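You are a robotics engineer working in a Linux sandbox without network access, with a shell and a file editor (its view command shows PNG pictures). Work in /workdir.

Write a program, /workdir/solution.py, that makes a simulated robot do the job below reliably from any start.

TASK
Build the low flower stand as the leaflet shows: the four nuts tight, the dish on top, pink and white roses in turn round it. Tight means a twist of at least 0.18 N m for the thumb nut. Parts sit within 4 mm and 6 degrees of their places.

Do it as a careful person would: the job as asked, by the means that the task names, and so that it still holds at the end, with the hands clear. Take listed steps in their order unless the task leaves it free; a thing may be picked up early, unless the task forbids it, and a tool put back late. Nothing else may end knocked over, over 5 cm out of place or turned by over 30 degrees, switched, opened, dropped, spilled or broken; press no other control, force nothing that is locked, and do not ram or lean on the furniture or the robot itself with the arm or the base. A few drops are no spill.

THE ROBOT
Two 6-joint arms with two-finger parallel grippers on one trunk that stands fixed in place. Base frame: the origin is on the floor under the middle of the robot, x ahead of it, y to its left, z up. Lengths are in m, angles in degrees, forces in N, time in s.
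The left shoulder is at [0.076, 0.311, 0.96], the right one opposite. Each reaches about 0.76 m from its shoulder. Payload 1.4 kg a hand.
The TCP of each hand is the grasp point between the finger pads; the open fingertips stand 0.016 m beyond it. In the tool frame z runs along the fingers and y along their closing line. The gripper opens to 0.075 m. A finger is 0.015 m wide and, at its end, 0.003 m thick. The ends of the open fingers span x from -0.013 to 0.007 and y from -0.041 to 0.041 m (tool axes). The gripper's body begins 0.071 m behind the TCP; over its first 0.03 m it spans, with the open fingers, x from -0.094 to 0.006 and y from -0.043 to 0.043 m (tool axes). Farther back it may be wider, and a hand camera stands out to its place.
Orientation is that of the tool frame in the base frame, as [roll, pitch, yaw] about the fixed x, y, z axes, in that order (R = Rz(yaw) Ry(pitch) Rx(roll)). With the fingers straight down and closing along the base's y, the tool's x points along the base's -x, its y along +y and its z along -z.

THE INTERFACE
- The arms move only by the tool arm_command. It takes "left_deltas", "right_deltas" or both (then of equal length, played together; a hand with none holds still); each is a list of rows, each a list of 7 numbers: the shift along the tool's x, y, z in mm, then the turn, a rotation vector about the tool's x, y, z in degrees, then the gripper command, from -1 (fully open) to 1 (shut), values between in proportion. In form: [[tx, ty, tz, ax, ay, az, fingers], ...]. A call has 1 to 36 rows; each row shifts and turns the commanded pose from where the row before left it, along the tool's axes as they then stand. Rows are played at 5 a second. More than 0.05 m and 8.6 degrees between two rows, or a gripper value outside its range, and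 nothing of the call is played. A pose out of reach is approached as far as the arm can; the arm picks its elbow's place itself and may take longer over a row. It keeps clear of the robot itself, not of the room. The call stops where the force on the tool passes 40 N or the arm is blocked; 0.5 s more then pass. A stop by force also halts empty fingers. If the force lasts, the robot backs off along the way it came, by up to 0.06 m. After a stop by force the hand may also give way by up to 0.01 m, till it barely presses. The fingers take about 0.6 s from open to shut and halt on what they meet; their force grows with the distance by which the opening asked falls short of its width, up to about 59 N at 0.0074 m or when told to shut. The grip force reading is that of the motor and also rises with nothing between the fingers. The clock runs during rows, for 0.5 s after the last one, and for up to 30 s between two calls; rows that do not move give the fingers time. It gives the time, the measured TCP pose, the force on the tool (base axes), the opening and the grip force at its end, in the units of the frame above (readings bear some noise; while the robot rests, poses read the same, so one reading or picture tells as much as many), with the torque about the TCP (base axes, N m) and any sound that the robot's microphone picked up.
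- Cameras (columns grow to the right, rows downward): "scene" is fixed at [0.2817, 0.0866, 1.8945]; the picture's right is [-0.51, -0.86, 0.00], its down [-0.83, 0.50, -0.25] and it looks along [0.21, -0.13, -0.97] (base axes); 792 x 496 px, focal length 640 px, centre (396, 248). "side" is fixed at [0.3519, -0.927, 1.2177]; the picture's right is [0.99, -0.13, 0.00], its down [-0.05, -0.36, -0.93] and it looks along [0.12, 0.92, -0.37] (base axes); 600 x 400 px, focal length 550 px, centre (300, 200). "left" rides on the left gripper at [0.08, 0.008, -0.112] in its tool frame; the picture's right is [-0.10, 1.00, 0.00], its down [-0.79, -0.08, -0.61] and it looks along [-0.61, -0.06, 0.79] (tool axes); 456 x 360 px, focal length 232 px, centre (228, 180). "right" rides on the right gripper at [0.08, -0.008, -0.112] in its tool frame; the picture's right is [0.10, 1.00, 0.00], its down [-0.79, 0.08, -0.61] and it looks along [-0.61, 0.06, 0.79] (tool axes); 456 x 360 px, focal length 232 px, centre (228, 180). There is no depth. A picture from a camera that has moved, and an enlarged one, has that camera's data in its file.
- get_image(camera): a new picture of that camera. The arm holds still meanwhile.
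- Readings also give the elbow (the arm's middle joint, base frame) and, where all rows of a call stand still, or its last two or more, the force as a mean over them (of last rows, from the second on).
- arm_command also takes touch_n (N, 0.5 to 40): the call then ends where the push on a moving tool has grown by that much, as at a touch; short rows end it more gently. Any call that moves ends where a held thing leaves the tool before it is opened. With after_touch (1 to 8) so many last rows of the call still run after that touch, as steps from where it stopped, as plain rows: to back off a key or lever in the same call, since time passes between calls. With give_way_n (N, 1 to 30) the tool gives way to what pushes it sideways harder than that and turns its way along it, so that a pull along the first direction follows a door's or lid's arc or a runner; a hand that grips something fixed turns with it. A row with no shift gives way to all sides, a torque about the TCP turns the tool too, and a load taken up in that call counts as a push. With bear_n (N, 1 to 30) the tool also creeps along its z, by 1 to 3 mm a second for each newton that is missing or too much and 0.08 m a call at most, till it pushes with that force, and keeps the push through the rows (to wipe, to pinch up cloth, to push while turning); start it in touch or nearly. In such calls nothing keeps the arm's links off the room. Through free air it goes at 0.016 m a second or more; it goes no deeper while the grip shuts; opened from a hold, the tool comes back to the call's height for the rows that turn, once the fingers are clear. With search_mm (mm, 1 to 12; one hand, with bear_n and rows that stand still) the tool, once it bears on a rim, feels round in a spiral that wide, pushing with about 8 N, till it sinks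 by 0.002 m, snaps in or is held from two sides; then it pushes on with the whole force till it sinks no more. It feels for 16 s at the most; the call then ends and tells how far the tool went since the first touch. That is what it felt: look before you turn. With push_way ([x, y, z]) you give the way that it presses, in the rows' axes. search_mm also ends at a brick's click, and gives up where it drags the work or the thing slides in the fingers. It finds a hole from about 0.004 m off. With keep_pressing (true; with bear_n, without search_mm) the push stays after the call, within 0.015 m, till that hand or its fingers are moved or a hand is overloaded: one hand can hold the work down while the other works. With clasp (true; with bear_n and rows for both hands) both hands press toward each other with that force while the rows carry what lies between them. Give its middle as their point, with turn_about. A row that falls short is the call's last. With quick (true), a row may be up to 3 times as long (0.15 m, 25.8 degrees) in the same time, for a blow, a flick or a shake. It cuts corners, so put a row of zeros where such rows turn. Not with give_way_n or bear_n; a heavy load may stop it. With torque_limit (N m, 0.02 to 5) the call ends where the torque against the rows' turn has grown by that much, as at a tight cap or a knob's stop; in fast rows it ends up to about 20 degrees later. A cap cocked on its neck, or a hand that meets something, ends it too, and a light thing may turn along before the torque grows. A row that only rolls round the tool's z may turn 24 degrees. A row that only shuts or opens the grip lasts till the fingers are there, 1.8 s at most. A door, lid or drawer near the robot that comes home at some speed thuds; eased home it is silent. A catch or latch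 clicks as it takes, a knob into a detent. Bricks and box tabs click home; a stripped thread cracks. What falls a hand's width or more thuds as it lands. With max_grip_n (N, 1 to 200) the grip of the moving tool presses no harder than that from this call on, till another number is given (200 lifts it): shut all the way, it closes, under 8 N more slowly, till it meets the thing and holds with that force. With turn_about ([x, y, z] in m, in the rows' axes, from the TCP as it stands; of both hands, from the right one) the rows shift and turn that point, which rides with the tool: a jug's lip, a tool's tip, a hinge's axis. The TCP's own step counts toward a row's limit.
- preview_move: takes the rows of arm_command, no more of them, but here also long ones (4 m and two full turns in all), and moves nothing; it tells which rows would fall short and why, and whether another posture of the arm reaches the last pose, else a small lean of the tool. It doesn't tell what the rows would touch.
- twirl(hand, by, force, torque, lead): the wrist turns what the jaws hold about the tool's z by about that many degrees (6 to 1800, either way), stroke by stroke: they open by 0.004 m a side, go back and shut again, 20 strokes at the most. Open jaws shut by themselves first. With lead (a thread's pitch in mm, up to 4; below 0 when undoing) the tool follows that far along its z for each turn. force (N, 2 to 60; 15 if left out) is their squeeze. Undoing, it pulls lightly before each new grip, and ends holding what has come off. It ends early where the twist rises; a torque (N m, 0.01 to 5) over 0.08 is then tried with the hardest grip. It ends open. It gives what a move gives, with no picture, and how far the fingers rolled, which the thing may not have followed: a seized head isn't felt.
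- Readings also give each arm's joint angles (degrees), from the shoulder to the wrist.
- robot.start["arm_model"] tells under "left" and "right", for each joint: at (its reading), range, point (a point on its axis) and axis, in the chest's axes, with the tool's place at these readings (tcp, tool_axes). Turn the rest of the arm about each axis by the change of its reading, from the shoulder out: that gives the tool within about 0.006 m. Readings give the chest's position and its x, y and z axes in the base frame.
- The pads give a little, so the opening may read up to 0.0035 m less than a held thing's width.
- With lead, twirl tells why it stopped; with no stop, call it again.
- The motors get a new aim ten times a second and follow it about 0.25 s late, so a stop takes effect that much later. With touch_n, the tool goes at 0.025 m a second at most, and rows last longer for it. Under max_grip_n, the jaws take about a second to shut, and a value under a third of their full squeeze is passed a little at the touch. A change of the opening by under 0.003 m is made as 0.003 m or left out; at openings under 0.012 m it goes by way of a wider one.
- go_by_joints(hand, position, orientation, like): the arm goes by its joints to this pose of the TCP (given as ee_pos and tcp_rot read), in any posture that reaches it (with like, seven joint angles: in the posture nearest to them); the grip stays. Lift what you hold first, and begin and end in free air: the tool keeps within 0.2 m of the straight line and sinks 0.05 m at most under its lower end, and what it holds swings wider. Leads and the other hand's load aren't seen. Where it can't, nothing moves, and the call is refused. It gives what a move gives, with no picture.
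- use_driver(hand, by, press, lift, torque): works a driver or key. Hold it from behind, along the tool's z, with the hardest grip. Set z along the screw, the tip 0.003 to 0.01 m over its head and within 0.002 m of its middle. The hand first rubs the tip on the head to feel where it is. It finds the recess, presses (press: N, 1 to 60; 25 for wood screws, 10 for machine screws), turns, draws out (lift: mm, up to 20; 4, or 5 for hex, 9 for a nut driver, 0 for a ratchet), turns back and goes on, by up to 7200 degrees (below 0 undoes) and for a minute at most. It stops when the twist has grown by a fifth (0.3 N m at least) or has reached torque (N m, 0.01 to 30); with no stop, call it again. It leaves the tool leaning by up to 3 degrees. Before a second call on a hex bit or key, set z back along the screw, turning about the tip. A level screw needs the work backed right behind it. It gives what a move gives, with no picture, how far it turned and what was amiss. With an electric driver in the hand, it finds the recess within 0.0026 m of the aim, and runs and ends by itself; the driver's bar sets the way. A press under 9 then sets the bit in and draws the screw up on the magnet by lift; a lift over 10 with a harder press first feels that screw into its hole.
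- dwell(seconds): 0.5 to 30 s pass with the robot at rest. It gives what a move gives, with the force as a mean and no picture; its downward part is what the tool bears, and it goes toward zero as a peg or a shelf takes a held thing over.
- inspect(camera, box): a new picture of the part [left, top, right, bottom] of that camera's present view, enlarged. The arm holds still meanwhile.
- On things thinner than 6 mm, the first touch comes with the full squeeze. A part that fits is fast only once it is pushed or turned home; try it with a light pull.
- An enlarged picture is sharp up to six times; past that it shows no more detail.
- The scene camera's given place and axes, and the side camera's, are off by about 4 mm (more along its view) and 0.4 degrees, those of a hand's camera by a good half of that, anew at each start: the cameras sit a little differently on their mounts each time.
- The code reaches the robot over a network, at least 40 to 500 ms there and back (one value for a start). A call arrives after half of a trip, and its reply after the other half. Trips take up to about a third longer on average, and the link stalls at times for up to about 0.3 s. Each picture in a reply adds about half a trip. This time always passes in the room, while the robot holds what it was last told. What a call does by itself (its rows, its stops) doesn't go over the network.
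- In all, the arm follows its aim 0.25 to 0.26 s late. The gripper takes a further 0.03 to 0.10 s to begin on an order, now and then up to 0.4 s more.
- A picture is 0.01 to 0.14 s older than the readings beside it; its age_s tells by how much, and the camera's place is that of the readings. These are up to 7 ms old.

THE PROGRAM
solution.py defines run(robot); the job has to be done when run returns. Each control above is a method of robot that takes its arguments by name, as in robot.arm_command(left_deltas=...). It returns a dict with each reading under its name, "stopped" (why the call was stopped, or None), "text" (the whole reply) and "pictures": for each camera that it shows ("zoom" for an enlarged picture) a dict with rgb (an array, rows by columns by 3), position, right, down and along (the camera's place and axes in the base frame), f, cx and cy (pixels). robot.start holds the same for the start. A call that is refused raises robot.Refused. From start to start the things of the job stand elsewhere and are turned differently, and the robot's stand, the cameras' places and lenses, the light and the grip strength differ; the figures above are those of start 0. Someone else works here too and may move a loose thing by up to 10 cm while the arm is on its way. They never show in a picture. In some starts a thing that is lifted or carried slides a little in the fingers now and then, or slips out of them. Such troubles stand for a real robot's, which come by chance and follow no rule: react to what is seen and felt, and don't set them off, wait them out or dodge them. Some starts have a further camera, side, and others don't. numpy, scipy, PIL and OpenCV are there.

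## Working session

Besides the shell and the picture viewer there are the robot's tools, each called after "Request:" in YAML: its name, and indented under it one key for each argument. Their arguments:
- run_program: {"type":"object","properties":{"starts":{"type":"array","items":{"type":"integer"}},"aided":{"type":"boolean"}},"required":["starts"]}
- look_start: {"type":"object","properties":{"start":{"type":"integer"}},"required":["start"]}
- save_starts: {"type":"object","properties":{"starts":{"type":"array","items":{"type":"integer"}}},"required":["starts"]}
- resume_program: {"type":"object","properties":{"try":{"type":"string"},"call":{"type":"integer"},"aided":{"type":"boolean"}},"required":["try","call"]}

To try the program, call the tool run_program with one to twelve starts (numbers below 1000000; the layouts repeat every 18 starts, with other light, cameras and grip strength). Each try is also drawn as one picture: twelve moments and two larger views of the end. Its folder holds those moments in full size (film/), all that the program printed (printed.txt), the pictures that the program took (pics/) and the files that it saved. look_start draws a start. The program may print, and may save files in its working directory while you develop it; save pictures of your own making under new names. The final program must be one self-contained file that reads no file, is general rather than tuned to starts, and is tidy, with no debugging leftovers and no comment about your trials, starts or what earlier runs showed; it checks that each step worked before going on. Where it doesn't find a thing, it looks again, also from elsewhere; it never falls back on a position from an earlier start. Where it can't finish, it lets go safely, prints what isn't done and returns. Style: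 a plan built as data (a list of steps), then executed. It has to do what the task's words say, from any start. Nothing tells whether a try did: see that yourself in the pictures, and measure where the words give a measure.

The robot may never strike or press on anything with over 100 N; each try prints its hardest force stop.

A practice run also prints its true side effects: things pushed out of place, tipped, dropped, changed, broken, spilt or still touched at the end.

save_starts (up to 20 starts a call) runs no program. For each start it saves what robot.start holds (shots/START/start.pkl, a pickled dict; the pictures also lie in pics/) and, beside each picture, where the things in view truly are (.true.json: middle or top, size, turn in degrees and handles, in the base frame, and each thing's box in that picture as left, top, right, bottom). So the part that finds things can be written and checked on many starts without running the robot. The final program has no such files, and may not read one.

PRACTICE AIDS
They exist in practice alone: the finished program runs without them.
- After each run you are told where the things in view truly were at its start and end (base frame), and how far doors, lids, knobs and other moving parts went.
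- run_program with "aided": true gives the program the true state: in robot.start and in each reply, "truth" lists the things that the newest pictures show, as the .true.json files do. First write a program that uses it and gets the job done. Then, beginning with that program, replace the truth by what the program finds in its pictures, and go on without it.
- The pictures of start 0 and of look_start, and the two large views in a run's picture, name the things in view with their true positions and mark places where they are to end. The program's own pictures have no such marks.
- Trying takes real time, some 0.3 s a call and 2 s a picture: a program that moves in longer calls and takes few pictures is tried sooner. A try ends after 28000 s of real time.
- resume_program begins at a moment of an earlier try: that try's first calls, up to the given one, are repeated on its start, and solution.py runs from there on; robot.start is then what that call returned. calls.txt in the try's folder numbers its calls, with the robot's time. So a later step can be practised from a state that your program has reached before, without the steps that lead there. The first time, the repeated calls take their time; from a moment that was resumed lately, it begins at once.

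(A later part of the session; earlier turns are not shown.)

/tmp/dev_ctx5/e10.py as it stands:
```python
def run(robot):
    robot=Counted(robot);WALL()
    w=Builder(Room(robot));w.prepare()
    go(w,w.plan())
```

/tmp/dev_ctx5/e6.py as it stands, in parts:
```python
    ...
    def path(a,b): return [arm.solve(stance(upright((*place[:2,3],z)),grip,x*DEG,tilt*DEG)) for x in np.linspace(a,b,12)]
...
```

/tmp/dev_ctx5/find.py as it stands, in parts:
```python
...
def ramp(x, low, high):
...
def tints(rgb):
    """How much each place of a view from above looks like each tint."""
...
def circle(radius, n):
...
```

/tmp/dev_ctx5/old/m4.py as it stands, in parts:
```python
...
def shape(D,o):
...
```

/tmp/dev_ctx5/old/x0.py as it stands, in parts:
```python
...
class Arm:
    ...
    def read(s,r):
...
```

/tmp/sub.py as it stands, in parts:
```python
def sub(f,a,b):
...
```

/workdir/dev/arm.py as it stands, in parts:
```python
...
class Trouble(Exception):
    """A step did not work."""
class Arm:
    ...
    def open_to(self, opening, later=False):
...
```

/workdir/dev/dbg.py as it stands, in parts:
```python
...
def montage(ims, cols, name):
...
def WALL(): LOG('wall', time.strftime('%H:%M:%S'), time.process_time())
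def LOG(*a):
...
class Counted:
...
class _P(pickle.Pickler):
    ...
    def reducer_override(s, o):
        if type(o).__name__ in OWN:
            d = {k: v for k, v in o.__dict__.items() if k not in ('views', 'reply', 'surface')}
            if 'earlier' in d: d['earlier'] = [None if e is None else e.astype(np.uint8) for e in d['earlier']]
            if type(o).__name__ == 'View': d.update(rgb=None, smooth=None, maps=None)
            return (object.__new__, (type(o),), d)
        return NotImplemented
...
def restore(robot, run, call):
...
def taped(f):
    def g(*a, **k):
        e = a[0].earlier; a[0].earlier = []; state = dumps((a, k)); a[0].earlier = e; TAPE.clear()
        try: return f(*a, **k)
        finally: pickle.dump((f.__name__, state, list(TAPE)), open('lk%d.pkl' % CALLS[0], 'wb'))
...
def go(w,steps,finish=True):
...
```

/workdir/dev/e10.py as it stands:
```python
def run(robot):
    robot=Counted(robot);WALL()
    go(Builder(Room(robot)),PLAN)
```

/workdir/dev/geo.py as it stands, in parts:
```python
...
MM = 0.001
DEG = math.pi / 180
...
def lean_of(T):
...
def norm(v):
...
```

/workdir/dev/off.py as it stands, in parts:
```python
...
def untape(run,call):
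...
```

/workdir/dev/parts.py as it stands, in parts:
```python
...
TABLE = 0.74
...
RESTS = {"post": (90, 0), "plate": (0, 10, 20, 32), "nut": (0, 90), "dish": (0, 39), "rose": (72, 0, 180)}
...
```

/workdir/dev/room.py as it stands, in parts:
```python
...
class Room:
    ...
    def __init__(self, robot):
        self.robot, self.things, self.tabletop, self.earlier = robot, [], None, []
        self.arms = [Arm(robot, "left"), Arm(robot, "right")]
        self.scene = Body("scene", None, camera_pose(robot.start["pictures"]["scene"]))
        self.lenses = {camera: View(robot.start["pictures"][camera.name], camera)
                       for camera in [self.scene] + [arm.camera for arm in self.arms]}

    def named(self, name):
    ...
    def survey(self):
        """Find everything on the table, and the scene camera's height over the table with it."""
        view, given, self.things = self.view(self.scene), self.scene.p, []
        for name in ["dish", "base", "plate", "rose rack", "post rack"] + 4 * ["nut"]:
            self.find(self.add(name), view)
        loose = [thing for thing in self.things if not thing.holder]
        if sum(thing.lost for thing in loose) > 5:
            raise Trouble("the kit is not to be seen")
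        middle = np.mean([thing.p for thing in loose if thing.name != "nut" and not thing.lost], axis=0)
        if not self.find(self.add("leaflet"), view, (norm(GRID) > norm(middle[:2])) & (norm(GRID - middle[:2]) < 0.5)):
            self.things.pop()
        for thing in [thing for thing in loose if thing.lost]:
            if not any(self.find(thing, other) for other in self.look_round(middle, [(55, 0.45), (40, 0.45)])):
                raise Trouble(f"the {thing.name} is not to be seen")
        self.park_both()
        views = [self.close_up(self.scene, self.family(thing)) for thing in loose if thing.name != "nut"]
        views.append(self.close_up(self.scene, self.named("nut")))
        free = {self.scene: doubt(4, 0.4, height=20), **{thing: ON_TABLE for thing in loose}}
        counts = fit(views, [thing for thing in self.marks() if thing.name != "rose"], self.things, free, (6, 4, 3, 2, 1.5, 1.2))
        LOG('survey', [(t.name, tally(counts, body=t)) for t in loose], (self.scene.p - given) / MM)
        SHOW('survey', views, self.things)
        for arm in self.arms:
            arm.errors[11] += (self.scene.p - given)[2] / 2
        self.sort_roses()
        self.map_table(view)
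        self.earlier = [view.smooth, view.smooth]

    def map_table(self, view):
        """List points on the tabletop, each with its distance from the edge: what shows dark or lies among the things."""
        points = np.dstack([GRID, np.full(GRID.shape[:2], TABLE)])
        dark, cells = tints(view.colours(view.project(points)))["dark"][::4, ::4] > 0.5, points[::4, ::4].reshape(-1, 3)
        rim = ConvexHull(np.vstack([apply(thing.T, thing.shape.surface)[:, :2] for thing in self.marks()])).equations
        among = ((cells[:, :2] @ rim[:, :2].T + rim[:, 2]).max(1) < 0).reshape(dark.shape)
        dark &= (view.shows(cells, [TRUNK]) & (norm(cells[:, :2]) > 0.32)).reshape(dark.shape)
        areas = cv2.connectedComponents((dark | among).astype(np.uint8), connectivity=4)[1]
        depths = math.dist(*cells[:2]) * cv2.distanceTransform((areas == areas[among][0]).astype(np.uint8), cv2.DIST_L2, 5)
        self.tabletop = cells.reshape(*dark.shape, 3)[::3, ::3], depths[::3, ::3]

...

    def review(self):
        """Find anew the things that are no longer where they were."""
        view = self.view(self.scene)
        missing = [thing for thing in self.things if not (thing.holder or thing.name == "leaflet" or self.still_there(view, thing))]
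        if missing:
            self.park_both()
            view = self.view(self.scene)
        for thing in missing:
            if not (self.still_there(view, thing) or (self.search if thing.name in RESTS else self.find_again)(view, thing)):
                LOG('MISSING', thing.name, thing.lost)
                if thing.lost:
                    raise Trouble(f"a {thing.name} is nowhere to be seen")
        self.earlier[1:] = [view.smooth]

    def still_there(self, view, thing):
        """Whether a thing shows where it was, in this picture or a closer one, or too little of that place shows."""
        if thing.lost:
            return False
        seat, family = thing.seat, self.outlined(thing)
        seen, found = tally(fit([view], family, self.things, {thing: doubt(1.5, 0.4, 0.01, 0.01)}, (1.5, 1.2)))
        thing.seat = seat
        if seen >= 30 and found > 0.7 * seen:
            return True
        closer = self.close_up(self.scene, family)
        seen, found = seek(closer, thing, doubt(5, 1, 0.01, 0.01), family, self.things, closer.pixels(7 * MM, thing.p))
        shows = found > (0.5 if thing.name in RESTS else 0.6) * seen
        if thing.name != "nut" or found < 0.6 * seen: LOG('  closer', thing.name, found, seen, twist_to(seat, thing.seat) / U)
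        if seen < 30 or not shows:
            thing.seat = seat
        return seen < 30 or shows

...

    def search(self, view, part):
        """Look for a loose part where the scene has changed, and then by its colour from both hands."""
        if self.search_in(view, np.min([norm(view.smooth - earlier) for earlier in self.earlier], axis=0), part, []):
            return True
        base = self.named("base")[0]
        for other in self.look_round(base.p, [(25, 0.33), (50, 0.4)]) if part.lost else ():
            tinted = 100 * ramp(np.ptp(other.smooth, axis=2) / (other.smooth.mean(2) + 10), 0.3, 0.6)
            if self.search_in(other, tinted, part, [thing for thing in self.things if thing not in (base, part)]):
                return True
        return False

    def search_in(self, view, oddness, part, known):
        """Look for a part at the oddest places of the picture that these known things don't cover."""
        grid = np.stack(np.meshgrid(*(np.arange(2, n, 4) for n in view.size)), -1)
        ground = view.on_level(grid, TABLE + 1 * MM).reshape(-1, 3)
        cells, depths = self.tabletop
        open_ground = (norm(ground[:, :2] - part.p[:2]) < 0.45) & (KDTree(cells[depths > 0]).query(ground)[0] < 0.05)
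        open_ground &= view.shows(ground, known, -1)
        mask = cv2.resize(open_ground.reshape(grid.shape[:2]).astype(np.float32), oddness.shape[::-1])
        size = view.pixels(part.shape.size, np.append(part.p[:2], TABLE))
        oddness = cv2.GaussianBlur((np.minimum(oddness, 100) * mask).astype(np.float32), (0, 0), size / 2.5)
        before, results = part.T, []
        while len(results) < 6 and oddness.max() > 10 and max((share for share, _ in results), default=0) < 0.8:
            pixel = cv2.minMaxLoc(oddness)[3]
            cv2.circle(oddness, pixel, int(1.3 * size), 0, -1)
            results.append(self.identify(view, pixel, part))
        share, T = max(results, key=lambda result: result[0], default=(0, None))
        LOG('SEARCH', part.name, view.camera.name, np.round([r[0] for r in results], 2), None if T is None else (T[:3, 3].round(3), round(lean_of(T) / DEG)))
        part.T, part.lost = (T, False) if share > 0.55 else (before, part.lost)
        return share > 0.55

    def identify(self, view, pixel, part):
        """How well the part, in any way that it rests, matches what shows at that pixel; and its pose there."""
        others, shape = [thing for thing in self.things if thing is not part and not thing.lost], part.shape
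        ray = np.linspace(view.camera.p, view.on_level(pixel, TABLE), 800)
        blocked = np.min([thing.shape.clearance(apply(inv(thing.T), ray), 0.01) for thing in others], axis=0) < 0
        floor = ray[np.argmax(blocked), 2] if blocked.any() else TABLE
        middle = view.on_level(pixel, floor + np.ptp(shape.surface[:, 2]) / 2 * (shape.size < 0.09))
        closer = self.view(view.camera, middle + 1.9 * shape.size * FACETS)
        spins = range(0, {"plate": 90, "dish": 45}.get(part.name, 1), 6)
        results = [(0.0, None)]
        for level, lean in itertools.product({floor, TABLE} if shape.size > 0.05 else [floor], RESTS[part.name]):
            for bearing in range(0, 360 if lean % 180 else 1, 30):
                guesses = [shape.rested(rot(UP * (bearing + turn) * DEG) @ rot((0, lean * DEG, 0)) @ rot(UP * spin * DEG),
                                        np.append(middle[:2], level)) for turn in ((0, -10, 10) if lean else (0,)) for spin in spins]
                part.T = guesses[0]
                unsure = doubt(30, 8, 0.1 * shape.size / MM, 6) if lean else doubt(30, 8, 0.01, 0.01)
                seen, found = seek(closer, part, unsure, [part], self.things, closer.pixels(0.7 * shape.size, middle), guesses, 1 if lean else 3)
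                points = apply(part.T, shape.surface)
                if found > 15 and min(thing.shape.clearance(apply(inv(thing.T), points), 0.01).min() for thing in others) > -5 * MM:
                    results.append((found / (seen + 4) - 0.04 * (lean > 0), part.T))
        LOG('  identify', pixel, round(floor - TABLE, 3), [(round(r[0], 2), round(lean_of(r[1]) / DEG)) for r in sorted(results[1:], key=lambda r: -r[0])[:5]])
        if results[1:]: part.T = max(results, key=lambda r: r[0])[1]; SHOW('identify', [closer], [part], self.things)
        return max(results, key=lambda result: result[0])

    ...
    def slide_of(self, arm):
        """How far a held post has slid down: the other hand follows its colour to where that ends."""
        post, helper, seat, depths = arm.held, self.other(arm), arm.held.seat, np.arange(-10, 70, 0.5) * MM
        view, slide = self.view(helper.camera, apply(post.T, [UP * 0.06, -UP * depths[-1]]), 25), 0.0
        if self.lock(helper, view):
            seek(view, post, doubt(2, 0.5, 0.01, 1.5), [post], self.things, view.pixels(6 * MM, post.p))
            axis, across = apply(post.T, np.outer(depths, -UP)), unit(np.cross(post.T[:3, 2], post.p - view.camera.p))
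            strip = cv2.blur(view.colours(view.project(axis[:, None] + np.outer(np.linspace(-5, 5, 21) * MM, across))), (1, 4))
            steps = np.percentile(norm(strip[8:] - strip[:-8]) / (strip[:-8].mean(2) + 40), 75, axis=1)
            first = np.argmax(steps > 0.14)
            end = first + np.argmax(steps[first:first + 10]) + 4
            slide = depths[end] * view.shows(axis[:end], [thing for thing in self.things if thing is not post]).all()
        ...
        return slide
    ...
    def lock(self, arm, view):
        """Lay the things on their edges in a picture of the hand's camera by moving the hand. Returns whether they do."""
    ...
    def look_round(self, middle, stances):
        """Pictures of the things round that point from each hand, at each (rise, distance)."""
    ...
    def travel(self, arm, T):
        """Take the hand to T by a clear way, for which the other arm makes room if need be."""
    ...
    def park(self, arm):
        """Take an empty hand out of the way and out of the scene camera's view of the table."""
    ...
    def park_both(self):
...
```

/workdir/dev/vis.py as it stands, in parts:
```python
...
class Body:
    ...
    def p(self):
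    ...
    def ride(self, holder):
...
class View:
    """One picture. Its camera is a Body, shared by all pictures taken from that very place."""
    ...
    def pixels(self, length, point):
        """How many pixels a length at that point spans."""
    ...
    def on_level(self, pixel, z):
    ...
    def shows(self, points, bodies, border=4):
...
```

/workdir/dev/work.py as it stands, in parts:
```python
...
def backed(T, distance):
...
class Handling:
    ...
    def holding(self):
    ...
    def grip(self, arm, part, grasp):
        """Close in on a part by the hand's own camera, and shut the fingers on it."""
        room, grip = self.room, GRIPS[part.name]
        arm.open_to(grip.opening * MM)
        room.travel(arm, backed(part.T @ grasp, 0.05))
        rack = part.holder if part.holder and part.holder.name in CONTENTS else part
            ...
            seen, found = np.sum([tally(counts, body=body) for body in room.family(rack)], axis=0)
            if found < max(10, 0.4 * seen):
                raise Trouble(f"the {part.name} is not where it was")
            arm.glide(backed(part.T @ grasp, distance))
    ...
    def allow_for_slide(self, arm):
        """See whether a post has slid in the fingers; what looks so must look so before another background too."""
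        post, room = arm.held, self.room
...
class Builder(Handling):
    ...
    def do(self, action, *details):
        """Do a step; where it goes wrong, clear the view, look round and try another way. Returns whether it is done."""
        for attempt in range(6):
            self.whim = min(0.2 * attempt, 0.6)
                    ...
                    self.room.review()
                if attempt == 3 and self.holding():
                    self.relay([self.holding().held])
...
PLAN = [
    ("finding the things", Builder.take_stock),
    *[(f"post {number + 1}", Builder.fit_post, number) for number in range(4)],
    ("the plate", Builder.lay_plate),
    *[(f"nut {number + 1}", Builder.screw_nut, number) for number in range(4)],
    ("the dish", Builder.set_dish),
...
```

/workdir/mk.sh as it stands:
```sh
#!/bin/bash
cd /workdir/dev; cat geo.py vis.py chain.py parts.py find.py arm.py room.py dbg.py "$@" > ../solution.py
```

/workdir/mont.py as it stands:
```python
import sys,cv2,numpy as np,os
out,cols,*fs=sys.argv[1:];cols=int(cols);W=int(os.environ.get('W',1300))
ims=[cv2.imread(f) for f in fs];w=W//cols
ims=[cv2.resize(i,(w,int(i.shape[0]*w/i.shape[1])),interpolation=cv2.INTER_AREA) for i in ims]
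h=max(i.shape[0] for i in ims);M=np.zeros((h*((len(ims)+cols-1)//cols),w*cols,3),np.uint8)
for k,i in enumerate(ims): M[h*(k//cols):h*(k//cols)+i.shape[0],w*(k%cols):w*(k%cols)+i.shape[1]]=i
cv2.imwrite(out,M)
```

View /tmp/m.jpg

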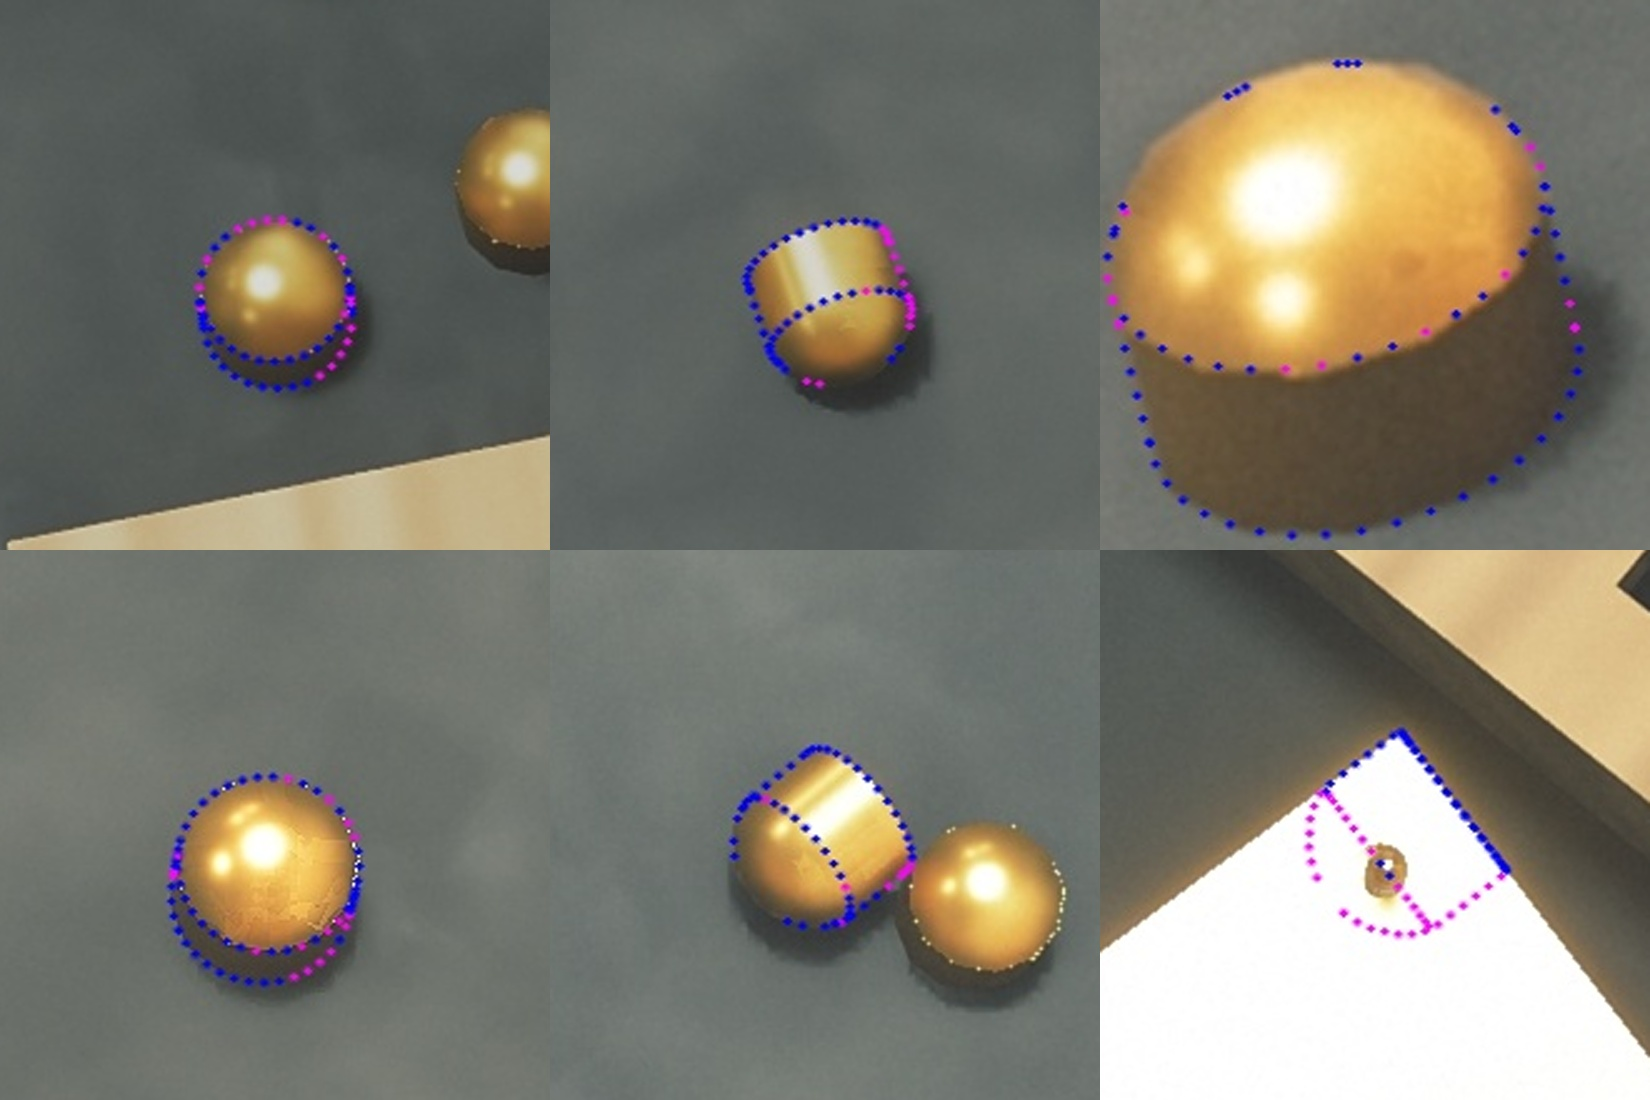

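```bash
cd /workdir; sed -n 152,192p runs/030_start46/log.txt | cut -c1-170; sed -n 232,250p dev/room.py; grep -h "\] slide " runs/030*/log.txt | awk '{print $4"/"$6}' | tr '\n' ' '
```

```text
[111 183]    settle [-0.88  1.22  0.11  0.19  0.01  0.08]
[112 186]    settle [ 0.28  0.2   2.42  0.   -0.19  0.12]
[112 186] settle miss [ 0.28  0.2   2.42  0.   -0.19  0.12] [-0.01 -0.18  0.01  0.08  0.08 -0.  ]
[113 187] shut 0.0112 50.1 [ 0.46  0.68  2.53  0.05 -0.18  0.21]
[114 192] lifted 0.0112 49.7
[115 193] route left 0 0.04 [18.59 15.99]
[116 197] watch 2.46 2.6
[117 197] lock right 587 389 [ 0.53  1.18 -0.68  0.07 -0.06  0.14]
[117 197]   stand 356 298 [ 0.06  0.61 -0.1  -0.08 -0.    0.  ]
[117 197] slide 23.5 23.5 0.51
[119 200] lock right 421 271 [ 0.59  0.65 -0.43  0.08 -0.1   0.12]
[119 200] lock right 450 273 [  5.57 -12.17   7.44  -0.46   0.26   0.33]
[119 200]   stand 205 186 [ 0.02  0.48 -0.04 -0.09 -0.01  0.  ]
[119 200] slide -3.5 -3.5 0.08
[119 200] SLID -0.0035
[120 203] watch 2.48 2.69
[121 203] lock right 585 372 [ 0.56  0.84 -0.59  0.1  -0.09  0.17]
[121 203] lock right 586 363 [ 0.8   1.09 -1.11  0.18 -0.04  0.22]
[121 203]   stand 333 257 [ 0.09  0.54 -0.06 -0.09  0.01  0.01]
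[121 203] slide 22.0 0.0 0.28
[123 203] lock left 198 173 [-0.92 -1.89 -0.01 -0.07 -0.15 -0.21]
[123 203]   stand 132 121 [-0.22  0.06  0.11 -0.02  0.01 -0.02]
[123 203] lock right 360 209 [ 0.61  0.59 -0.4   0.08 -0.1   0.15]
[123 203] lock right 359 197 [ 0.35  0.59 -0.57  0.17 -0.27  0.21]
[123 203]   stand 227 166 [ 0.08  0.58 -0.05 -0.09 -0.01  0.06]
[123 203] look [('post', [(64, 39), (55, 38)], array([ 5.57, -0.45,  2.3 , -0.04,  1.3 , -1.8 ]))]
[124 210]    settle [ -9.27   1.79 -12.72   1.71   1.52  -1.02]
[125 213]    settle [ -9.27   1.74 -12.47   1.67   1.61  -0.93]
[127 217]    settle [ -9.71   1.65 -12.25   1.67   1.61  -1.13]
[131 221] lock left 124 91 [ 0.12  0.93  0.23  0.06 -0.05  0.08]
[131 221]   stand 119 89 [ 0.03 -0.06 -0.04  0.01 -0.01  0.02]
[131 221] lock right 335 212 [ 0.09  0.26 -0.32  0.08 -0.06  0.11]
[131 221] lock right 337 202 [-0.06 -0.35 -0.3   0.2  -0.21  0.15]
[131 221]   stand 207 173 [-0.12  0.43  0.01 -0.07 -0.01 -0.01]
[131 221] look [('post', [(67, 50), (62, 42)], array([ 1.29,  0.38,  1.21, -0.06,  0.  ,  0.34]))]
[131 221] hover [-11.42   0.05 -13.24   1.73   1.76  -1.57] [-0.21  0.23  0.13  0.83 -0.4   0.05]
[131 221]    settle [-11.42   0.05 -13.24   1.73   1.76  -1.57]
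[132 225]    settle [-10.82   0.51 -12.78   1.8    1.79  -1.48]
[134 229]    settle [-11.24   0.36 -13.08   1.69   1.85  -1.37]
[138 233] lock left 125 88 [ 0.    0.51  0.12  0.05 -0.05  0.08]
[138 233]   stand 118 86 [-0.1  -0.08  0.    0.03 -0.    0.01]
        post, helper, seat, depths = arm.held, self.other(arm), arm.held.seat, np.arange(-10, 70, 0.5) * MM
        view, slide = self.view(helper.camera, apply(post.T, [UP * 0.06, -UP * depths[-1]]), 25), 0.0
        if self.lock(helper, view):
            seek(view, post, doubt(2, 0.5, 0.01, 1.5), [post], self.things, view.pixels(6 * MM, post.p))
            axis, across = apply(post.T, np.outer(depths, -UP)), unit(np.cross(post.T[:3, 2], post.p - view.camera.p))
            strip = cv2.blur(view.colours(view.project(axis[:, None] + np.outer(np.linspace(-5, 5, 21) * MM, across))), (1, 4))
            steps = np.percentile(norm(strip[8:] - strip[:-8]) / (strip[:-8].mean(2) + 40), 75, axis=1)
            first = np.argmax(steps > 0.14)
            end = first + np.argmax(steps[first:first + 10]) + 4
            slide = depths[end] * view.shows(axis[:end], [thing for thing in self.things if thing is not post]).all()
            LOG('slide', round(depths[end] / MM, 1), round(slide / MM, 1), round(steps[end - 4], 2))
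            if slide > 4 * MM: SHOW('slid', [view], [post], self.things)
        post.seat, helper.hand.T = seat, helper.pose_at(helper.q)
        return slide

    def find_swung(self, arm):
        """Look from the other hand for a held part that has swung in the fingers. Returns whether it is found."""
        part, helper, seat = arm.held, self.other(arm), arm.held.seat
        view, seen, found = self.close_up(helper.camera, [part], 30), 0, 0
0.5/0.36 3.0/0.36 0.5/1.74 1.0/0.4 1.0/0.46 1.5/0.51 0.0/1.48 0.0/0.55 0.5/1.51 0.0/0.53 0.5/0.66 2.5/0.52 -0.5/1.69 0.0/1.64 0.5/1.76 0.5/0.43 -1.5/1.74 3.5/0.71 -1.0/1.93 1.0/0.46 2.5/0.51 44.5/0.5 0.0/1.03 0.0/0.81 2.0/1.41 3.0/2.07 0.5/0.46 2.0/0.61 2.0/1.17 4.0/1.2 3.5/0.42 2.0/0.42 -3.0/0.67 1.5/1.03 1.0/1.58 2.5/0.43 3.5/0.8 0.5/0.5 2.0/0.65 -0.5/0.47 1.5/0.52 -1.5/1.67 0.0/1.38 2.5/1.85 3.0/2.39 0.5/0.47 1.5/0.56 16.5/0.57 15.0/0.49 2.0/2.01 1.0/1.17 3.0/1.85 0.0/0.38 2.0/0.39 23.5/0.51 -3.5/0.08 22.0/0.28 26.0/0.48 28.0/0.41 4.0/1.72 0.0/0.4 1.0/0.15 -1.0/0.47 0.0/0.85 1.5/1.11 1.0/0.32 2.5/2.69 0.5/0.45 1.5/0.66 14.0/0.52 13.5/0.49 2.0/0.48 0.5/0.28 3.0/0.36 2.5/0.31 1.0/1.34 0.5/0.49 2.5/0.49 3.0/0.67 1.0/0.45 4.0/1.28 2.5/1.61 2.5/2.13 -2.5/1.86 1.0/0.35 1.5/0.3 -1.0/0.26 2.5/0.52 1.0/1.36 1.0/0.43 0.0/1.11 1.5/0.91 1.0/0.58 1.0/0.57 0.0/0.64 0.0/0.8 1.5/0.53 1.5/1.06 2.0/0.79 -0.5/0.49 3.0/0.62 -2.5/1.3 -1.0/1.65 1.5/1.9 1.0/0.52 -1.5/1.26 1.5/1.24 0.5/1.43 1.5/2.1 2.0/2.0 -0.5/1.57 1.0/0.42 4.0/1.94 3.5/0.42 4.5/0.36 2.0/1.09 -1.5/1.35 -0.5/0.51 0.5/0.51 3.0/0.6 2.0/0.53 
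```

```bash
cd /workdir; cat /tmp/sub.py; cat > /tmp/ed.py <<'E'
exec(open('/tmp/sub.py').read())
R='/workdir/dev/room.py';W='/workdir/dev/work.py'
s=open(R).read()
a=s.index('    def review(self):');b=s.index('    def still_there(')
s=s[:a]+'''    def overview(self):
        self.park_both()
        return self.view(self.scene)

    def review(self):
        """Find anew the things that are no longer where they were."""
        view, complete = self.overview(), True
        for thing in [thing for thing in self.things if not (thing.holder or thing.name == "leaflet" or self.still_there(view, thing))]:
            complete &= (self.search if thing.name in RESTS else self.find_again)(self.overview(), thing)
            if thing.lost:
                raise Trouble(f"a {thing.name} is nowhere to be seen")
        if complete:
            self.earlier = view.smooth

'''+s[b:]
a=s.index('    def search(self, view, part):');b=s.index('    def identify(')
s=s[:a]+'''    def search(self, view, part):
        """Look for a loose part on the open table, then where the scene has changed, then by its colour from both hands."""
        base, known = self.named("base")[0], [thing for thing in self.things if thing is not part and not thing.lost]

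        def leads():
            yield view, 100 * (1 - tints(view.smooth)["dark"]), known, 0.5
            yield view, norm(view.smooth - self.earlier), [thing for thing in known if thing.name in ("nut", "post")], 0.58
            for other in self.look_round(base.p, [(25, 0.33), (50, 0.4)]) if part.lost else ():
                tinted = 100 * ramp(np.ptp(other.smooth, axis=2) / (other.smooth.mean(2) + 10), 0.3, 0.6)
                yield other, tinted, [thing for thing in known if thing is not base], 0.58

        before = part.T
        for picture, oddness, cover, needed in leads():
            share, T = self.search_in(picture, oddness, cover, part)
            part.T = T if share > needed else before
            if share > needed:
                part.lost = False
                return True
        return False

    def search_in(self, view, oddness, cover, part):
        """The best match for a part at the oddest places of the tabletop that these things don't cover."""
        grid = np.stack(np.meshgrid(*(np.arange(2, n, 4) for n in view.size)), -1)
        ground, (cells, depths) = view.on_level(grid, TABLE + 1 * MM).reshape(-1, 3), self.tabletop
        open_ground = (KDTree(cells[depths > 0.015]).query(ground)[0] < 0.012) & view.shows(ground, cover, -1)
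        nearness = open_ground / (1 + (norm(ground[:, :2] - part.p[:2]) / 0.35) ** 2)
        oddness = np.float32(np.minimum(oddness, 100) * cv2.resize(nearness.reshape(grid.shape[:2]), oddness.shape[::-1]))
        size = view.pixels(part.shape.size, np.append(part.p[:2], TABLE))
        oddness = cv2.GaussianBlur(oddness, (0, 0), size / 2.5) - 0.7 * cv2.GaussianBlur(oddness, (0, 0), size)
        results, least = [(0, None)], max(oddness.max() / 3, 3)
        while len(results) < 7 and oddness.max() > least and max(share for share, _ in results) < 0.75:
            pixel = cv2.minMaxLoc(oddness)[3]
            LOG('  peak', pixel, round(oddness.max(), 1))
            cv2.circle(oddness, pixel, int(1.3 * size), 0, -1)
            results.append(self.identify(view, pixel, part))
        share, T = max(results, key=lambda result: result[0])
        LOG('SEARCH', part.name, view.camera.name, np.round([r[0] for r in results], 2), None if T is None else (T[:3, 3].round(3), round(lean_of(T) / DEG)))
        return share, T

'''+s[b:]
open(R,'w').write(s)
sub(R,'self.earlier = robot, [], None, []','self.earlier = robot, [], None, None')
sub(R,'self.earlier = [view.smooth, view.smooth]','self.earlier = view.smooth')
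sub(R,'self.tabletop = cells.reshape(*dark.shape, 3)[::3, ::3], depths[::3, ::3]','self.tabletop = cells.reshape(*dark.shape, 3), depths')
sub(R,'''        cells, depths = self.tabletop
        needed''','''        cells, depths = (values[::3, ::3] for values in self.tabletop)
        needed''')
sub(R,'''        """How far a held post has slid down: the other hand follows its colour to where that ends."""''','''        """How far a held post has slid down: the other hand follows its colour to its end. Infinite if none shows."""''')
sub(R,'''25), 0.0
        if self.lock(helper, view):''','''25), math.inf
        if self.lock(helper, view):''')
sub(R,'''            slide = depths[end] * view.shows(axis[:end], [thing for thing in self.things if thing is not post]).all()
''','''            if steps[first] > 0.14 and view.shows(axis[:end], [thing for thing in self.things if thing is not post]).all():
                slide = depths[end]
''')
sub(W,'''        if slide > 4 * MM:
''','''        if 4 * MM < slide < math.inf:
''')
sub(W,'''what looks so must look so before another background too.''','''what looks so is checked before another background.''')
sub(W,'''        arm.open_to(grip.opening * MM)
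        room.travel(arm, backed(part.T @ grasp, 0.05))''','''        room.park(room.other(arm))
        arm.open_to(grip.opening * MM)
        room.travel(arm, backed(part.T @ grasp, 0.05))''')
sub(W,'''            if found < max(10, 0.4 * seen):
                raise Trouble(f"the {part.name} is not where it was")''','''            if found < max(8, (0.25 if part.name == "nut" else 0.4) * seen):
                part.lost = not part.holder
                raise Trouble(f"the {part.name} is not where it was")''')
sub(W,'for attempt in range(6):','for attempt in range(8):')
sub(W,'if attempt == 3 and self.holding():','if attempt % 3 == 0 and attempt and self.holding():')
D='/workdir/dev/dbg.py'
sub(D,"""if 'earlier' in d: d['earlier'] = [None if e is None else e.astype(np.uint8) for e in d['earlier']]""","""if d.get('earlier') is not None: d['earlier'] = d['earlier'].astype(np.uint8)""")
sub(D,"a[0].earlier = []; state","a[0].earlier = None; state")
E
python /tmp/ed.py; ./mk.sh work.py e10.py; cat /tmp/t3.py; grep -n "slide \* MM\|round(slide" dev/*.py | head
```

```text
def sub(f,a,b):
    f='/workdir/dev/'+f;s=open(f).read();assert s.count(a)==1,(f,a,s.count(a));open(f,'w').write(s.replace(a,b))
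exec(open('/workdir/dev/off.py').read())
blind();checkpoint=lambda *a:0
os.makedirs('/tmp/o%s'%sys.argv[1],exist_ok=True);os.chdir('/tmp/o%s'%sys.argv[1])
for s in map(int,sys.argv[1:]):
    w,f=layout(s);LOG('START',s);t0=time.time()
    w.room.park_both();go(w,PLAN[1:]);print(s,round(f.t),round(time.time()-t0),flush=True)
print(''.join(l for l in open('log.txt') if 'FAIL' in l or 'TROU' in l or 'RELAY' in l or 'START' in l or 'Error' in l))
dev/arm.py:211:        self.held, self.load, self.slide = part, grip.weight, grip.slide * MM
dev/room.py:250:            LOG('slide', round(depths[end] / MM, 1), round(slide / MM, 1), round(steps[end - 4], 2))
dev/work.py:79:        rises = np.linspace(0, GRIPS[arm.held.name].slide * MM, 6)Traceback (most recent call last):
  File "/tmp/ed.py", line 62, in <module>
    sub(R,'self.earlier = robot, [], None, []','self.earlier = robot, [], None, None')
    ~~~^^^^^^^^^^^^^^^^^^^^^^^^^^^^^^^^^^^^^^^^^^^^^^^^^^^^^^^^^^^^^^^^^^^^^^^^^^^^^^^
  File "<string>", line 2, in sub
FileNotFoundError: [Errno 2] No such file or directory: '/workdir/dev//workdir/dev/room.py'
```

```bash
cd /workdir; cat > /tmp/sub.py <<'E'
def sub(f,a,b):
    f=f if f[0]=='/' else '/workdir/dev/'+f;s=open(f).read();assert s.count(a)==1,(f,a,s.count(a));open(f,'w').write(s.replace(a,b))
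E
python - <<'E'
s=open('/tmp/ed.py').read();i=s.index("s=open(R).read()");j=s.index("sub(R,'self.earlier = robot")
exec(s[:i]+s[j:])
E
./mk.sh work.py e10.py
cat > /tmp/t9.py <<'E'
exec(open('/workdir/dev/off.py').read())
SHOWING[0]=0
os.makedirs('/tmp/o7',exist_ok=True);os.chdir('/tmp/o7')
ims=[]
for run,ck,before,pic,name in (('030_start47',251,280,297,'nut'),('030_start49',411,449,466,'nut'),('030_start50',397,433,448,'nut'),('030_start43',881,None,None,'rose')):
    _,a,k=untape(run,ck);room=a[0];part=next(iter(a[3] if len(a)>3 else k['free']))
    pics=sorted(glob.glob('/workdir/runs/%s/pics/*_scene.png'%run))
    if pic is None: f=pics[-3];f0=[p for p in pics if int(os.path.basename(p)[:-10])<1100][-1]
    else: f='/workdir/runs/%s/pics/%03d_scene.png'%(run,pic);f0='/workdir/runs/%s/pics/%03d_scene.png'%(run,before)
    def V(f):
        j=json.load(open(f[:-4]+'.json')) if os.path.exists(f[:-4]+'.json') else None
        L=room.lenses[room.scene];return View(dict(rgb=cv2.imread(f)[:,:,::-1],f=L.f,cx=L.centre[0]+.5,cy=L.centre[1]+.5),room.scene,[])
    if part.holder: part.ride(None)
    room.earlier=V(f0).smooth;room.map_table(V(pics[1]));v=V(f);im=cv2.imread(f);n=[0]
    def ident(view,pixel,part): n[0]+=1;cv2.putText(im,str(n[0]),pixel,0,.5,(255,0,255),2);cv2.circle(im,pixel,2,(0,0,255),-1);return 0,None
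    room.identify=ident;part.lost=False;LOG(run,part.name)
    room.search(v,part);ims.append(im)
montage(ims,2,'/tmp/m.jpg');print(open('log.txt').read())
E
OMP_NUM_THREADS=1 python /tmp/t9.py
```

```text
[0 0] 030_start47 nut
[0 0]   peak (486, 142) 64.5
[0 0]   peak (437, 245) 35.2
[0 0]   peak (443, 251) 33.3
[0 0]   peak (421, 234) 32.8
[0 0]   peak (406, 245) 30.4
[0 0]   peak (413, 239) 27.6
[0 0] SEARCH nut scene [0 0 0 0 0 0 0] None
[0 0]   peak (495, 164) 48.6
[0 0]   peak (450, 155) 47.5
[0 0]   peak (458, 189) 47.2
[0 0]   peak (453, 163) 45.7
[0 0]   peak (485, 141) 42.9
[0 0]   peak (438, 164) 41.4
[0 0] SEARCH nut scene [0 0 0 0 0 0 0] None
[0 0] 030_start49 nut
[0 0]   peak (474, 179) 64.0
[0 0]   peak (445, 234) 33.9
[0 0]   peak (424, 232) 31.7
[0 0]   peak (411, 248) 31.3
[0 0]   peak (416, 239) 27.4
[0 0]   peak (404, 256) 26.6
[0 0] SEARCH nut scene [0 0 0 0 0 0 0] None
[0 0]   peak (484, 164) 45.2
[0 0]   peak (455, 203) 44.0
[0 0]   peak (485, 151) 43.1
[0 0]   peak (469, 191) 42.1
[0 0]   peak (516, 239) 39.6
[0 0]   peak (474, 177) 37.5
[0 0] SEARCH nut scene [0 0 0 0 0 0 0] None
[0 0] 030_start50 nut
[0 0]   peak (167, 417) 66.2
[0 0] SEARCH nut scene [0 0] None
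[0 0]   peak (166, 417) 52.5
[0 0]   peak (121, 330) 41.0
[0 0]   peak (69, 410) 38.9
[0 0]   peak (112, 354) 38.5
[0 0]   peak (108, 286) 37.1
[0 0]   peak (164, 379) 37.0
[0 0] SEARCH nut scene [0 0 0 0 0 0 0] None
[0 0] 030_start43 rose
[0 0]   peak (399, 328) 48.3
[0 0] SEARCH rose scene [0 0] None
[0 0] SEARCH rose scene [0] None
```

View /tmp/m.jpg

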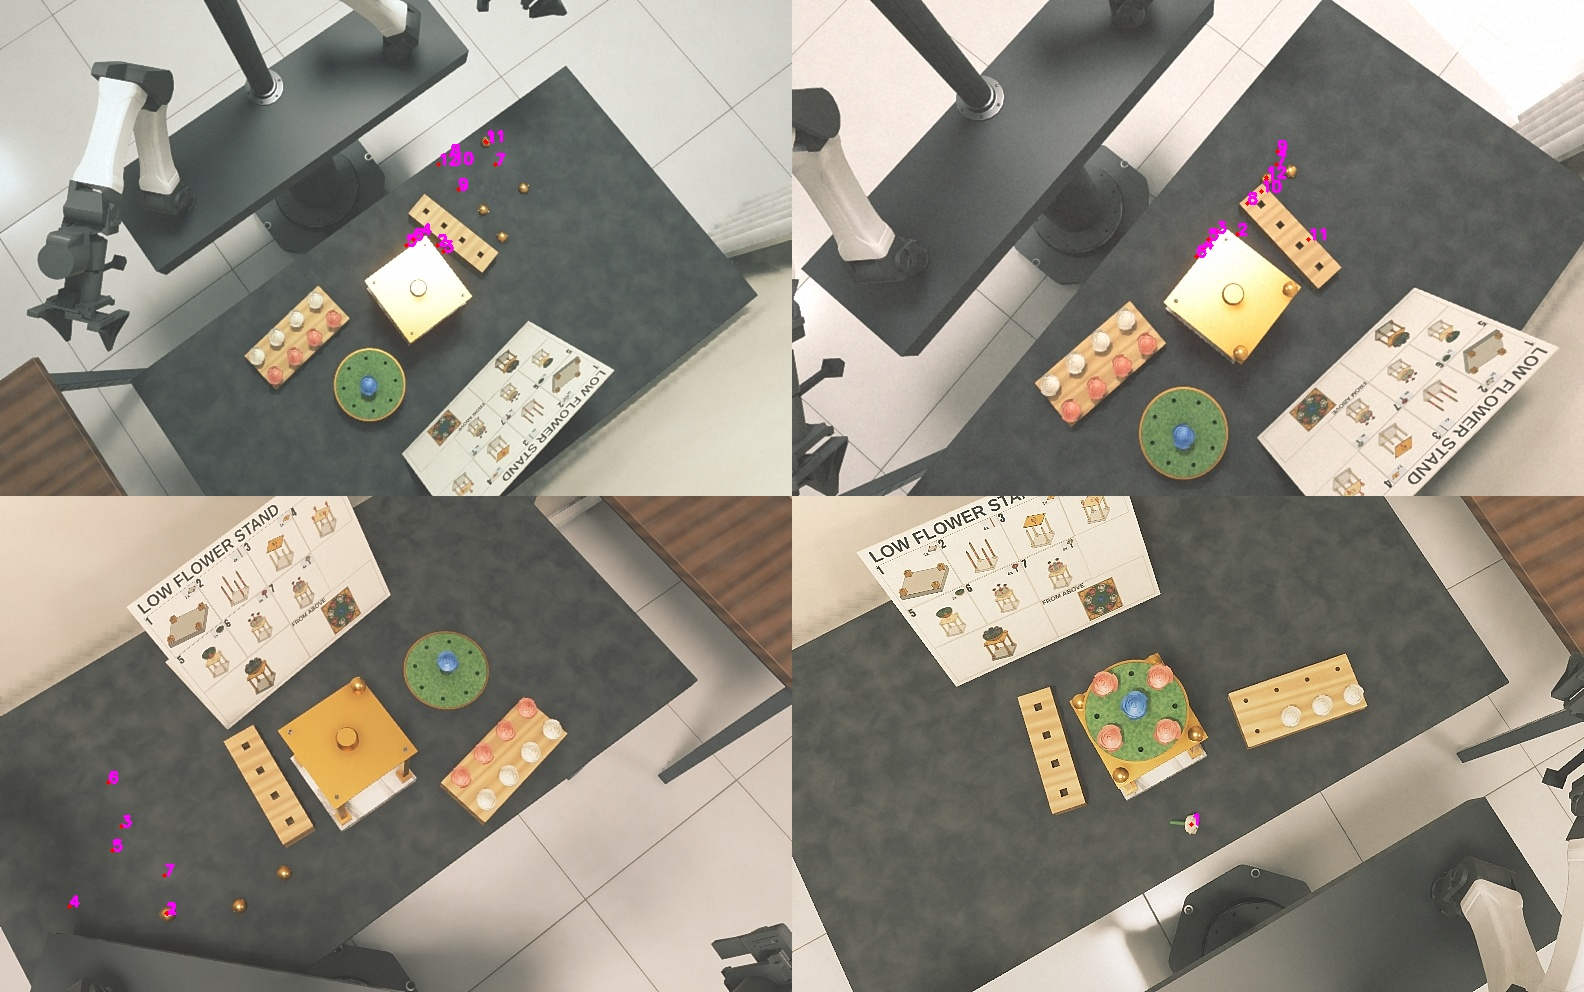

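```bash
cd /workdir; cat > /tmp/ed.py <<'E'
exec(open('/tmp/sub.py').read())
R='/workdir/dev/room.py'
sub(R,'["dark"]), known, 0.5\n','["dark"]), known\n')
sub(R,'("nut", "post")], 0.58\n','("nut", "post")]\n')
sub(R,'if thing is not base], 0.58\n','if thing is not base]\n')
sub(R,'''        before = part.T
        for picture, oddness, cover, needed in leads():
            share, T = self.search_in(picture, oddness, cover, part)
            part.T = T if share > needed else before
            if share > needed:
                part.lost = False
                return True
        return False
''','''        before = best = (0.52, part.T)
        for lead in leads():
            best, part.T = max(best, self.search_in(*lead, part), key=lambda match: match[0]), before[1]
            if best[0] > 0.62:
                break
        part.T, part.lost = best[1], part.lost and best is before
        return best is not before
''')
E
python /tmp/ed.py; ls runs/030_start43/ck*; tail -5 runs/030_start43/log.txt; tail -3 runs/030_start43/calls.txt
cat > dev/e13.py <<'E'
def run(robot):
    robot=Counted(robot);WALL()
    w=restore(robot,'030_start43',941);room=w.room
    room.earlier=room.earlier[0].astype(np.float32);room.map_table(room.view(room.scene))
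    go(w,PLAN[-5:-3],False)
E
./mk.sh work.py e13.py; OMP_NUM_THREADS=1 python /tmp/t9.py | grep -c SEARCH
```

```text
runs/030_start43/ck0.pkl
runs/030_start43/ck113.pkl
runs/030_start43/ck150.pkl
runs/030_start43/ck218.pkl
runs/030_start43/ck255.pkl
runs/030_start43/ck26.pkl
runs/030_start43/ck365.pkl
runs/030_start43/ck466.pkl
runs/030_start43/ck556.pkl
runs/030_start43/ck65.pkl
runs/030_start43/ck653.pkl
runs/030_start43/ck687.pkl
runs/030_start43/ck725.pkl
runs/030_start43/ck765.pkl
runs/030_start43/ck798.pkl
runs/030_start43/ck833.pkl
runs/030_start43/ck941.pkl
runs/030_start43/ck946.pkl
[941 1945] CHECKPOINT failed
[943 1945]   closer rose rack 241 279 [ 0.  0. -0. -0. -0.  0.]
[944 1945]   closer rose 62 70 [ 0.1  -0.55  0.    0.   -0.   -0.17]
[946 1952] CHECKPOINT end
[946 1952] wall 10:56:05 209.306470196
944 1950.5 s inspect
945 1951.6 s go_by_joints
946 1952.5 s go_by_joints
8
```

Request:
resume_program:
  try: "030_start43"
  call: 941

```text
start 43: the program ran to its end; ended at 2040 s after 135 calls; force stops 0; side effects: none; picture: runs/031_start43/film.png
truly, at the start (base frame, m): gilt post middle [0.68, 0.14, 0.84], turned -101.0 degrees; gilt post middle [0.627, 0.15, 0.84], turned -101.0 degrees; gilt post middle [0.574, 0.16, 0.84], turned -101.0 degrees; gilt post middle [0.521, 0.17, 0.84], turned -101.0 degrees; gilt top plate middle [0.642, 0.337, 0.751], turned -102.0 degrees; flower dish middle [0.647, -0.213, 0.792], turned -88.0 degrees; pink silk rose middle [0.513, -0.196, 0.776], turned -101.0 degrees; white silk rose middle [0.454, -0.185, 0.776], turned -101.0 degrees; pink silk rose middle [0.501, -0.255, 0.776], turned -101.0 degrees; white silk rose middle [0.442, -0.244, 0.776], turned -101.0 degrees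; pink silk rose middle [0.489, -0.314, 0.776], turned -101.0 degrees; white silk rose middle [0.43, -0.302, 0.776], turned -101.0 degrees; pink silk rose middle [0.477, -0.373, 0.776], turned -101.0 degrees; white silk rose middle [0.419, -0.361, 0.776], turned -101.0 degrees; thumb nut middle [0.396, 0.231, 0.751], turned -111.0 degrees; thumb nut middle [0.417, 0.356, 0.751], turned -59.0 degrees
truly, at the end (base frame, m): gilt post middle [0.474, -0.066, 0.836], turned -93.0 degrees; gilt post middle [0.474, 0.066, 0.836], turned -92.0 degrees; gilt post middle [0.606, -0.065, 0.836], turned -90.0 degrees; gilt post middle [0.606, 0.066, 0.836], turned -92.0 degrees; gilt top plate middle [0.54, 0.0, 0.925], turned -179.0 degrees; flower dish middle [0.539, -0.001, 0.969], turned -89.0 degrees; pink silk rose middle [0.593, 0.022, 0.979], turned -149.0 degrees; white silk rose middle [0.37, 0.012, 0.754], turned 165.0 degrees; pink silk rose middle [0.563, -0.053, 0.979], turned -141.0 degrees; white silk rose middle [0.439, -0.242, 0.776], turned -100.0 degrees; pink silk rose middle [0.486, -0.023, 0.979], turned -150.0 degrees; white silk rose middle [0.429, -0.301, 0.776], turned -100.0 degrees; pink silk rose middle [0.517, 0.053, 0.979], turned -76.0 degrees; white silk rose middle [0.418, -0.36, 0.776], turned -100.0 degrees; thumb nut middle [0.606, 0.066, 0.928], turned -126.0 degrees; thumb nut middle [0.474, 0.066, 0.928], turned -58.0 degrees
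Trouble: a rose is nowhere to be seen
Trouble: a rose is nowhere to be seen
Trouble: a rose is nowhere to be seen
Trouble: a rose is nowhere to be seen
Trouble: a rose is nowhere to be seen
Trouble: a rose is nowhere to be seen
Trouble: a rose is nowhere to be seen
Trouble: a rose is nowhere to be seen
FAILED the white rose in hole 2
```

```bash
cd /workdir; head -40 runs/031_start43/log.txt | cut -c1-200; ls runs/031_start43/*.jpg | head; W=1700 python mont.py /tmp/m.jpg 2 $(ls runs/031_start43/d*.jpg | head -4)
```

```text
[0 0] wall 12:09:54 2.032478344
[942 0] CHECKPOINT the white rose in hole 2
[944 0]   closer rose rack 238 279 [-0. -0. -0. -0. -0.  0.]
[945 0]   peak (720, 173) 11.8
[946 0]   identify (720, 173) 0.0 [(0.36, 59), (0.22, 75), (0.2, 75)]
[946 0]   peak (700, 143) 11.0
[947 0]   identify (700, 143) 0.0 [(0.29, 61), (0.2, 75), (0.19, 75)]
[947 0]   peak (676, 105) 10.6
[948 0]   identify (676, 105) 0.0 [(0.26, 61), (0.25, 74), (0.21, 72), (0.2, 75)]
[948 0]   peak (687, 125) 10.6
[949 0]   identify (687, 125) 0.0 [(0.23, 61), (0.19, 74)]
[949 0]   peak (666, 86) 10.0
[950 0]   identify (666, 86) 0.0 [(0.3, 80), (0.25, 75), (0.15, 71), (0.13, 70)]
[950 0]   peak (412, 240) 9.8
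[951 0]   identify (412, 240) 0.176 [(0.45, 63), (0.38, 69), (0.35, 74), (0.3, 73)]
[951 0] SEARCH rose scene [0.   0.36 0.29 0.26 0.23 0.3  0.45] (array([ 0.49, -0.08,  0.92]), 63)
[951 0]   peak (348, 267) 42.8
[952 0]   identify (348, 267) 0.176 [(0.35, 74), (0.19, 73)]
[952 0]   peak (367, 258) 40.1
[953 0]   identify (367, 258) 0.234 [(0.33, 71), (0.27, 72), (0.26, 71), (0.24, 178), (0.23, 74)]
[953 0]   peak (385, 247) 37.6
[954 0]   identify (385, 247) 0.176 [(0.29, 80), (0.25, 73)]
[954 0]   peak (328, 260) 35.8
[955 0]   identify (328, 260) 0.234 [(0.45, 72), (0.39, 77), (0.34, 71), (0.3, 71), (0.29, 67)]
[955 0]   peak (388, 225) 34.2
[956 0]   identify (388, 225) 0.234 [(0.43, 179), (0.34, 73), (0.33, 73), (0.31, 69), (0.26, 72)]
[956 0]   peak (270, 288) 33.7
[957 0]   identify (270, 288) 0.04 [(0.22, 70), (0.22, 71), (0.22, 73), (0.17, 178)]
[957 0] SEARCH rose scene [0.   0.35 0.33 0.29 0.45 0.43 0.22] (array([0.46, 0.06, 0.98]), 72)
[957 0] TROUBLE a rose is nowhere to be seen 
[961 1961]   closer rose rack 241 279 [-0. -0. -0. -0. -0. -0.]
[962 1961]   peak (719, 172) 11.8
[963 1961]   identify (719, 172) 0.0 [(0.25, 75), (0.21, 76), (0.17, 67)]
[963 1961]   peak (700, 143) 11.0
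[964 1961]   identify (700, 143) 0.0 [(0.25, 61), (0.21, 74), (0.2, 75)]
[964 1961]   peak (676, 105) 10.6
[965 1961]   identify (676, 105) 0.0 [(0.26, 61), (0.25, 74), (0.21, 76)]
[965 1961]   peak (687, 125) 10.6
[966 1961]   identify (687, 125) 0.0 [(0.29, 61), (0.2, 75)]
[966 1961]   peak (667, 86) 10.0
runs/031_start43/d001_identify.jpg
runs/031_start43/d002_identify.jpg
runs/031_start43/d003_identify.jpg
runs/031_start43/d004_identify.jpg
runs/031_start43/d005_identify.jpg
runs/031_start43/d006_identify.jpg
runs/031_start43/d007_identify.jpg
runs/031_start43/d008_identify.jpg
runs/031_start43/d009_identify.jpg
runs/031_start43/d010_identify.jpg
```

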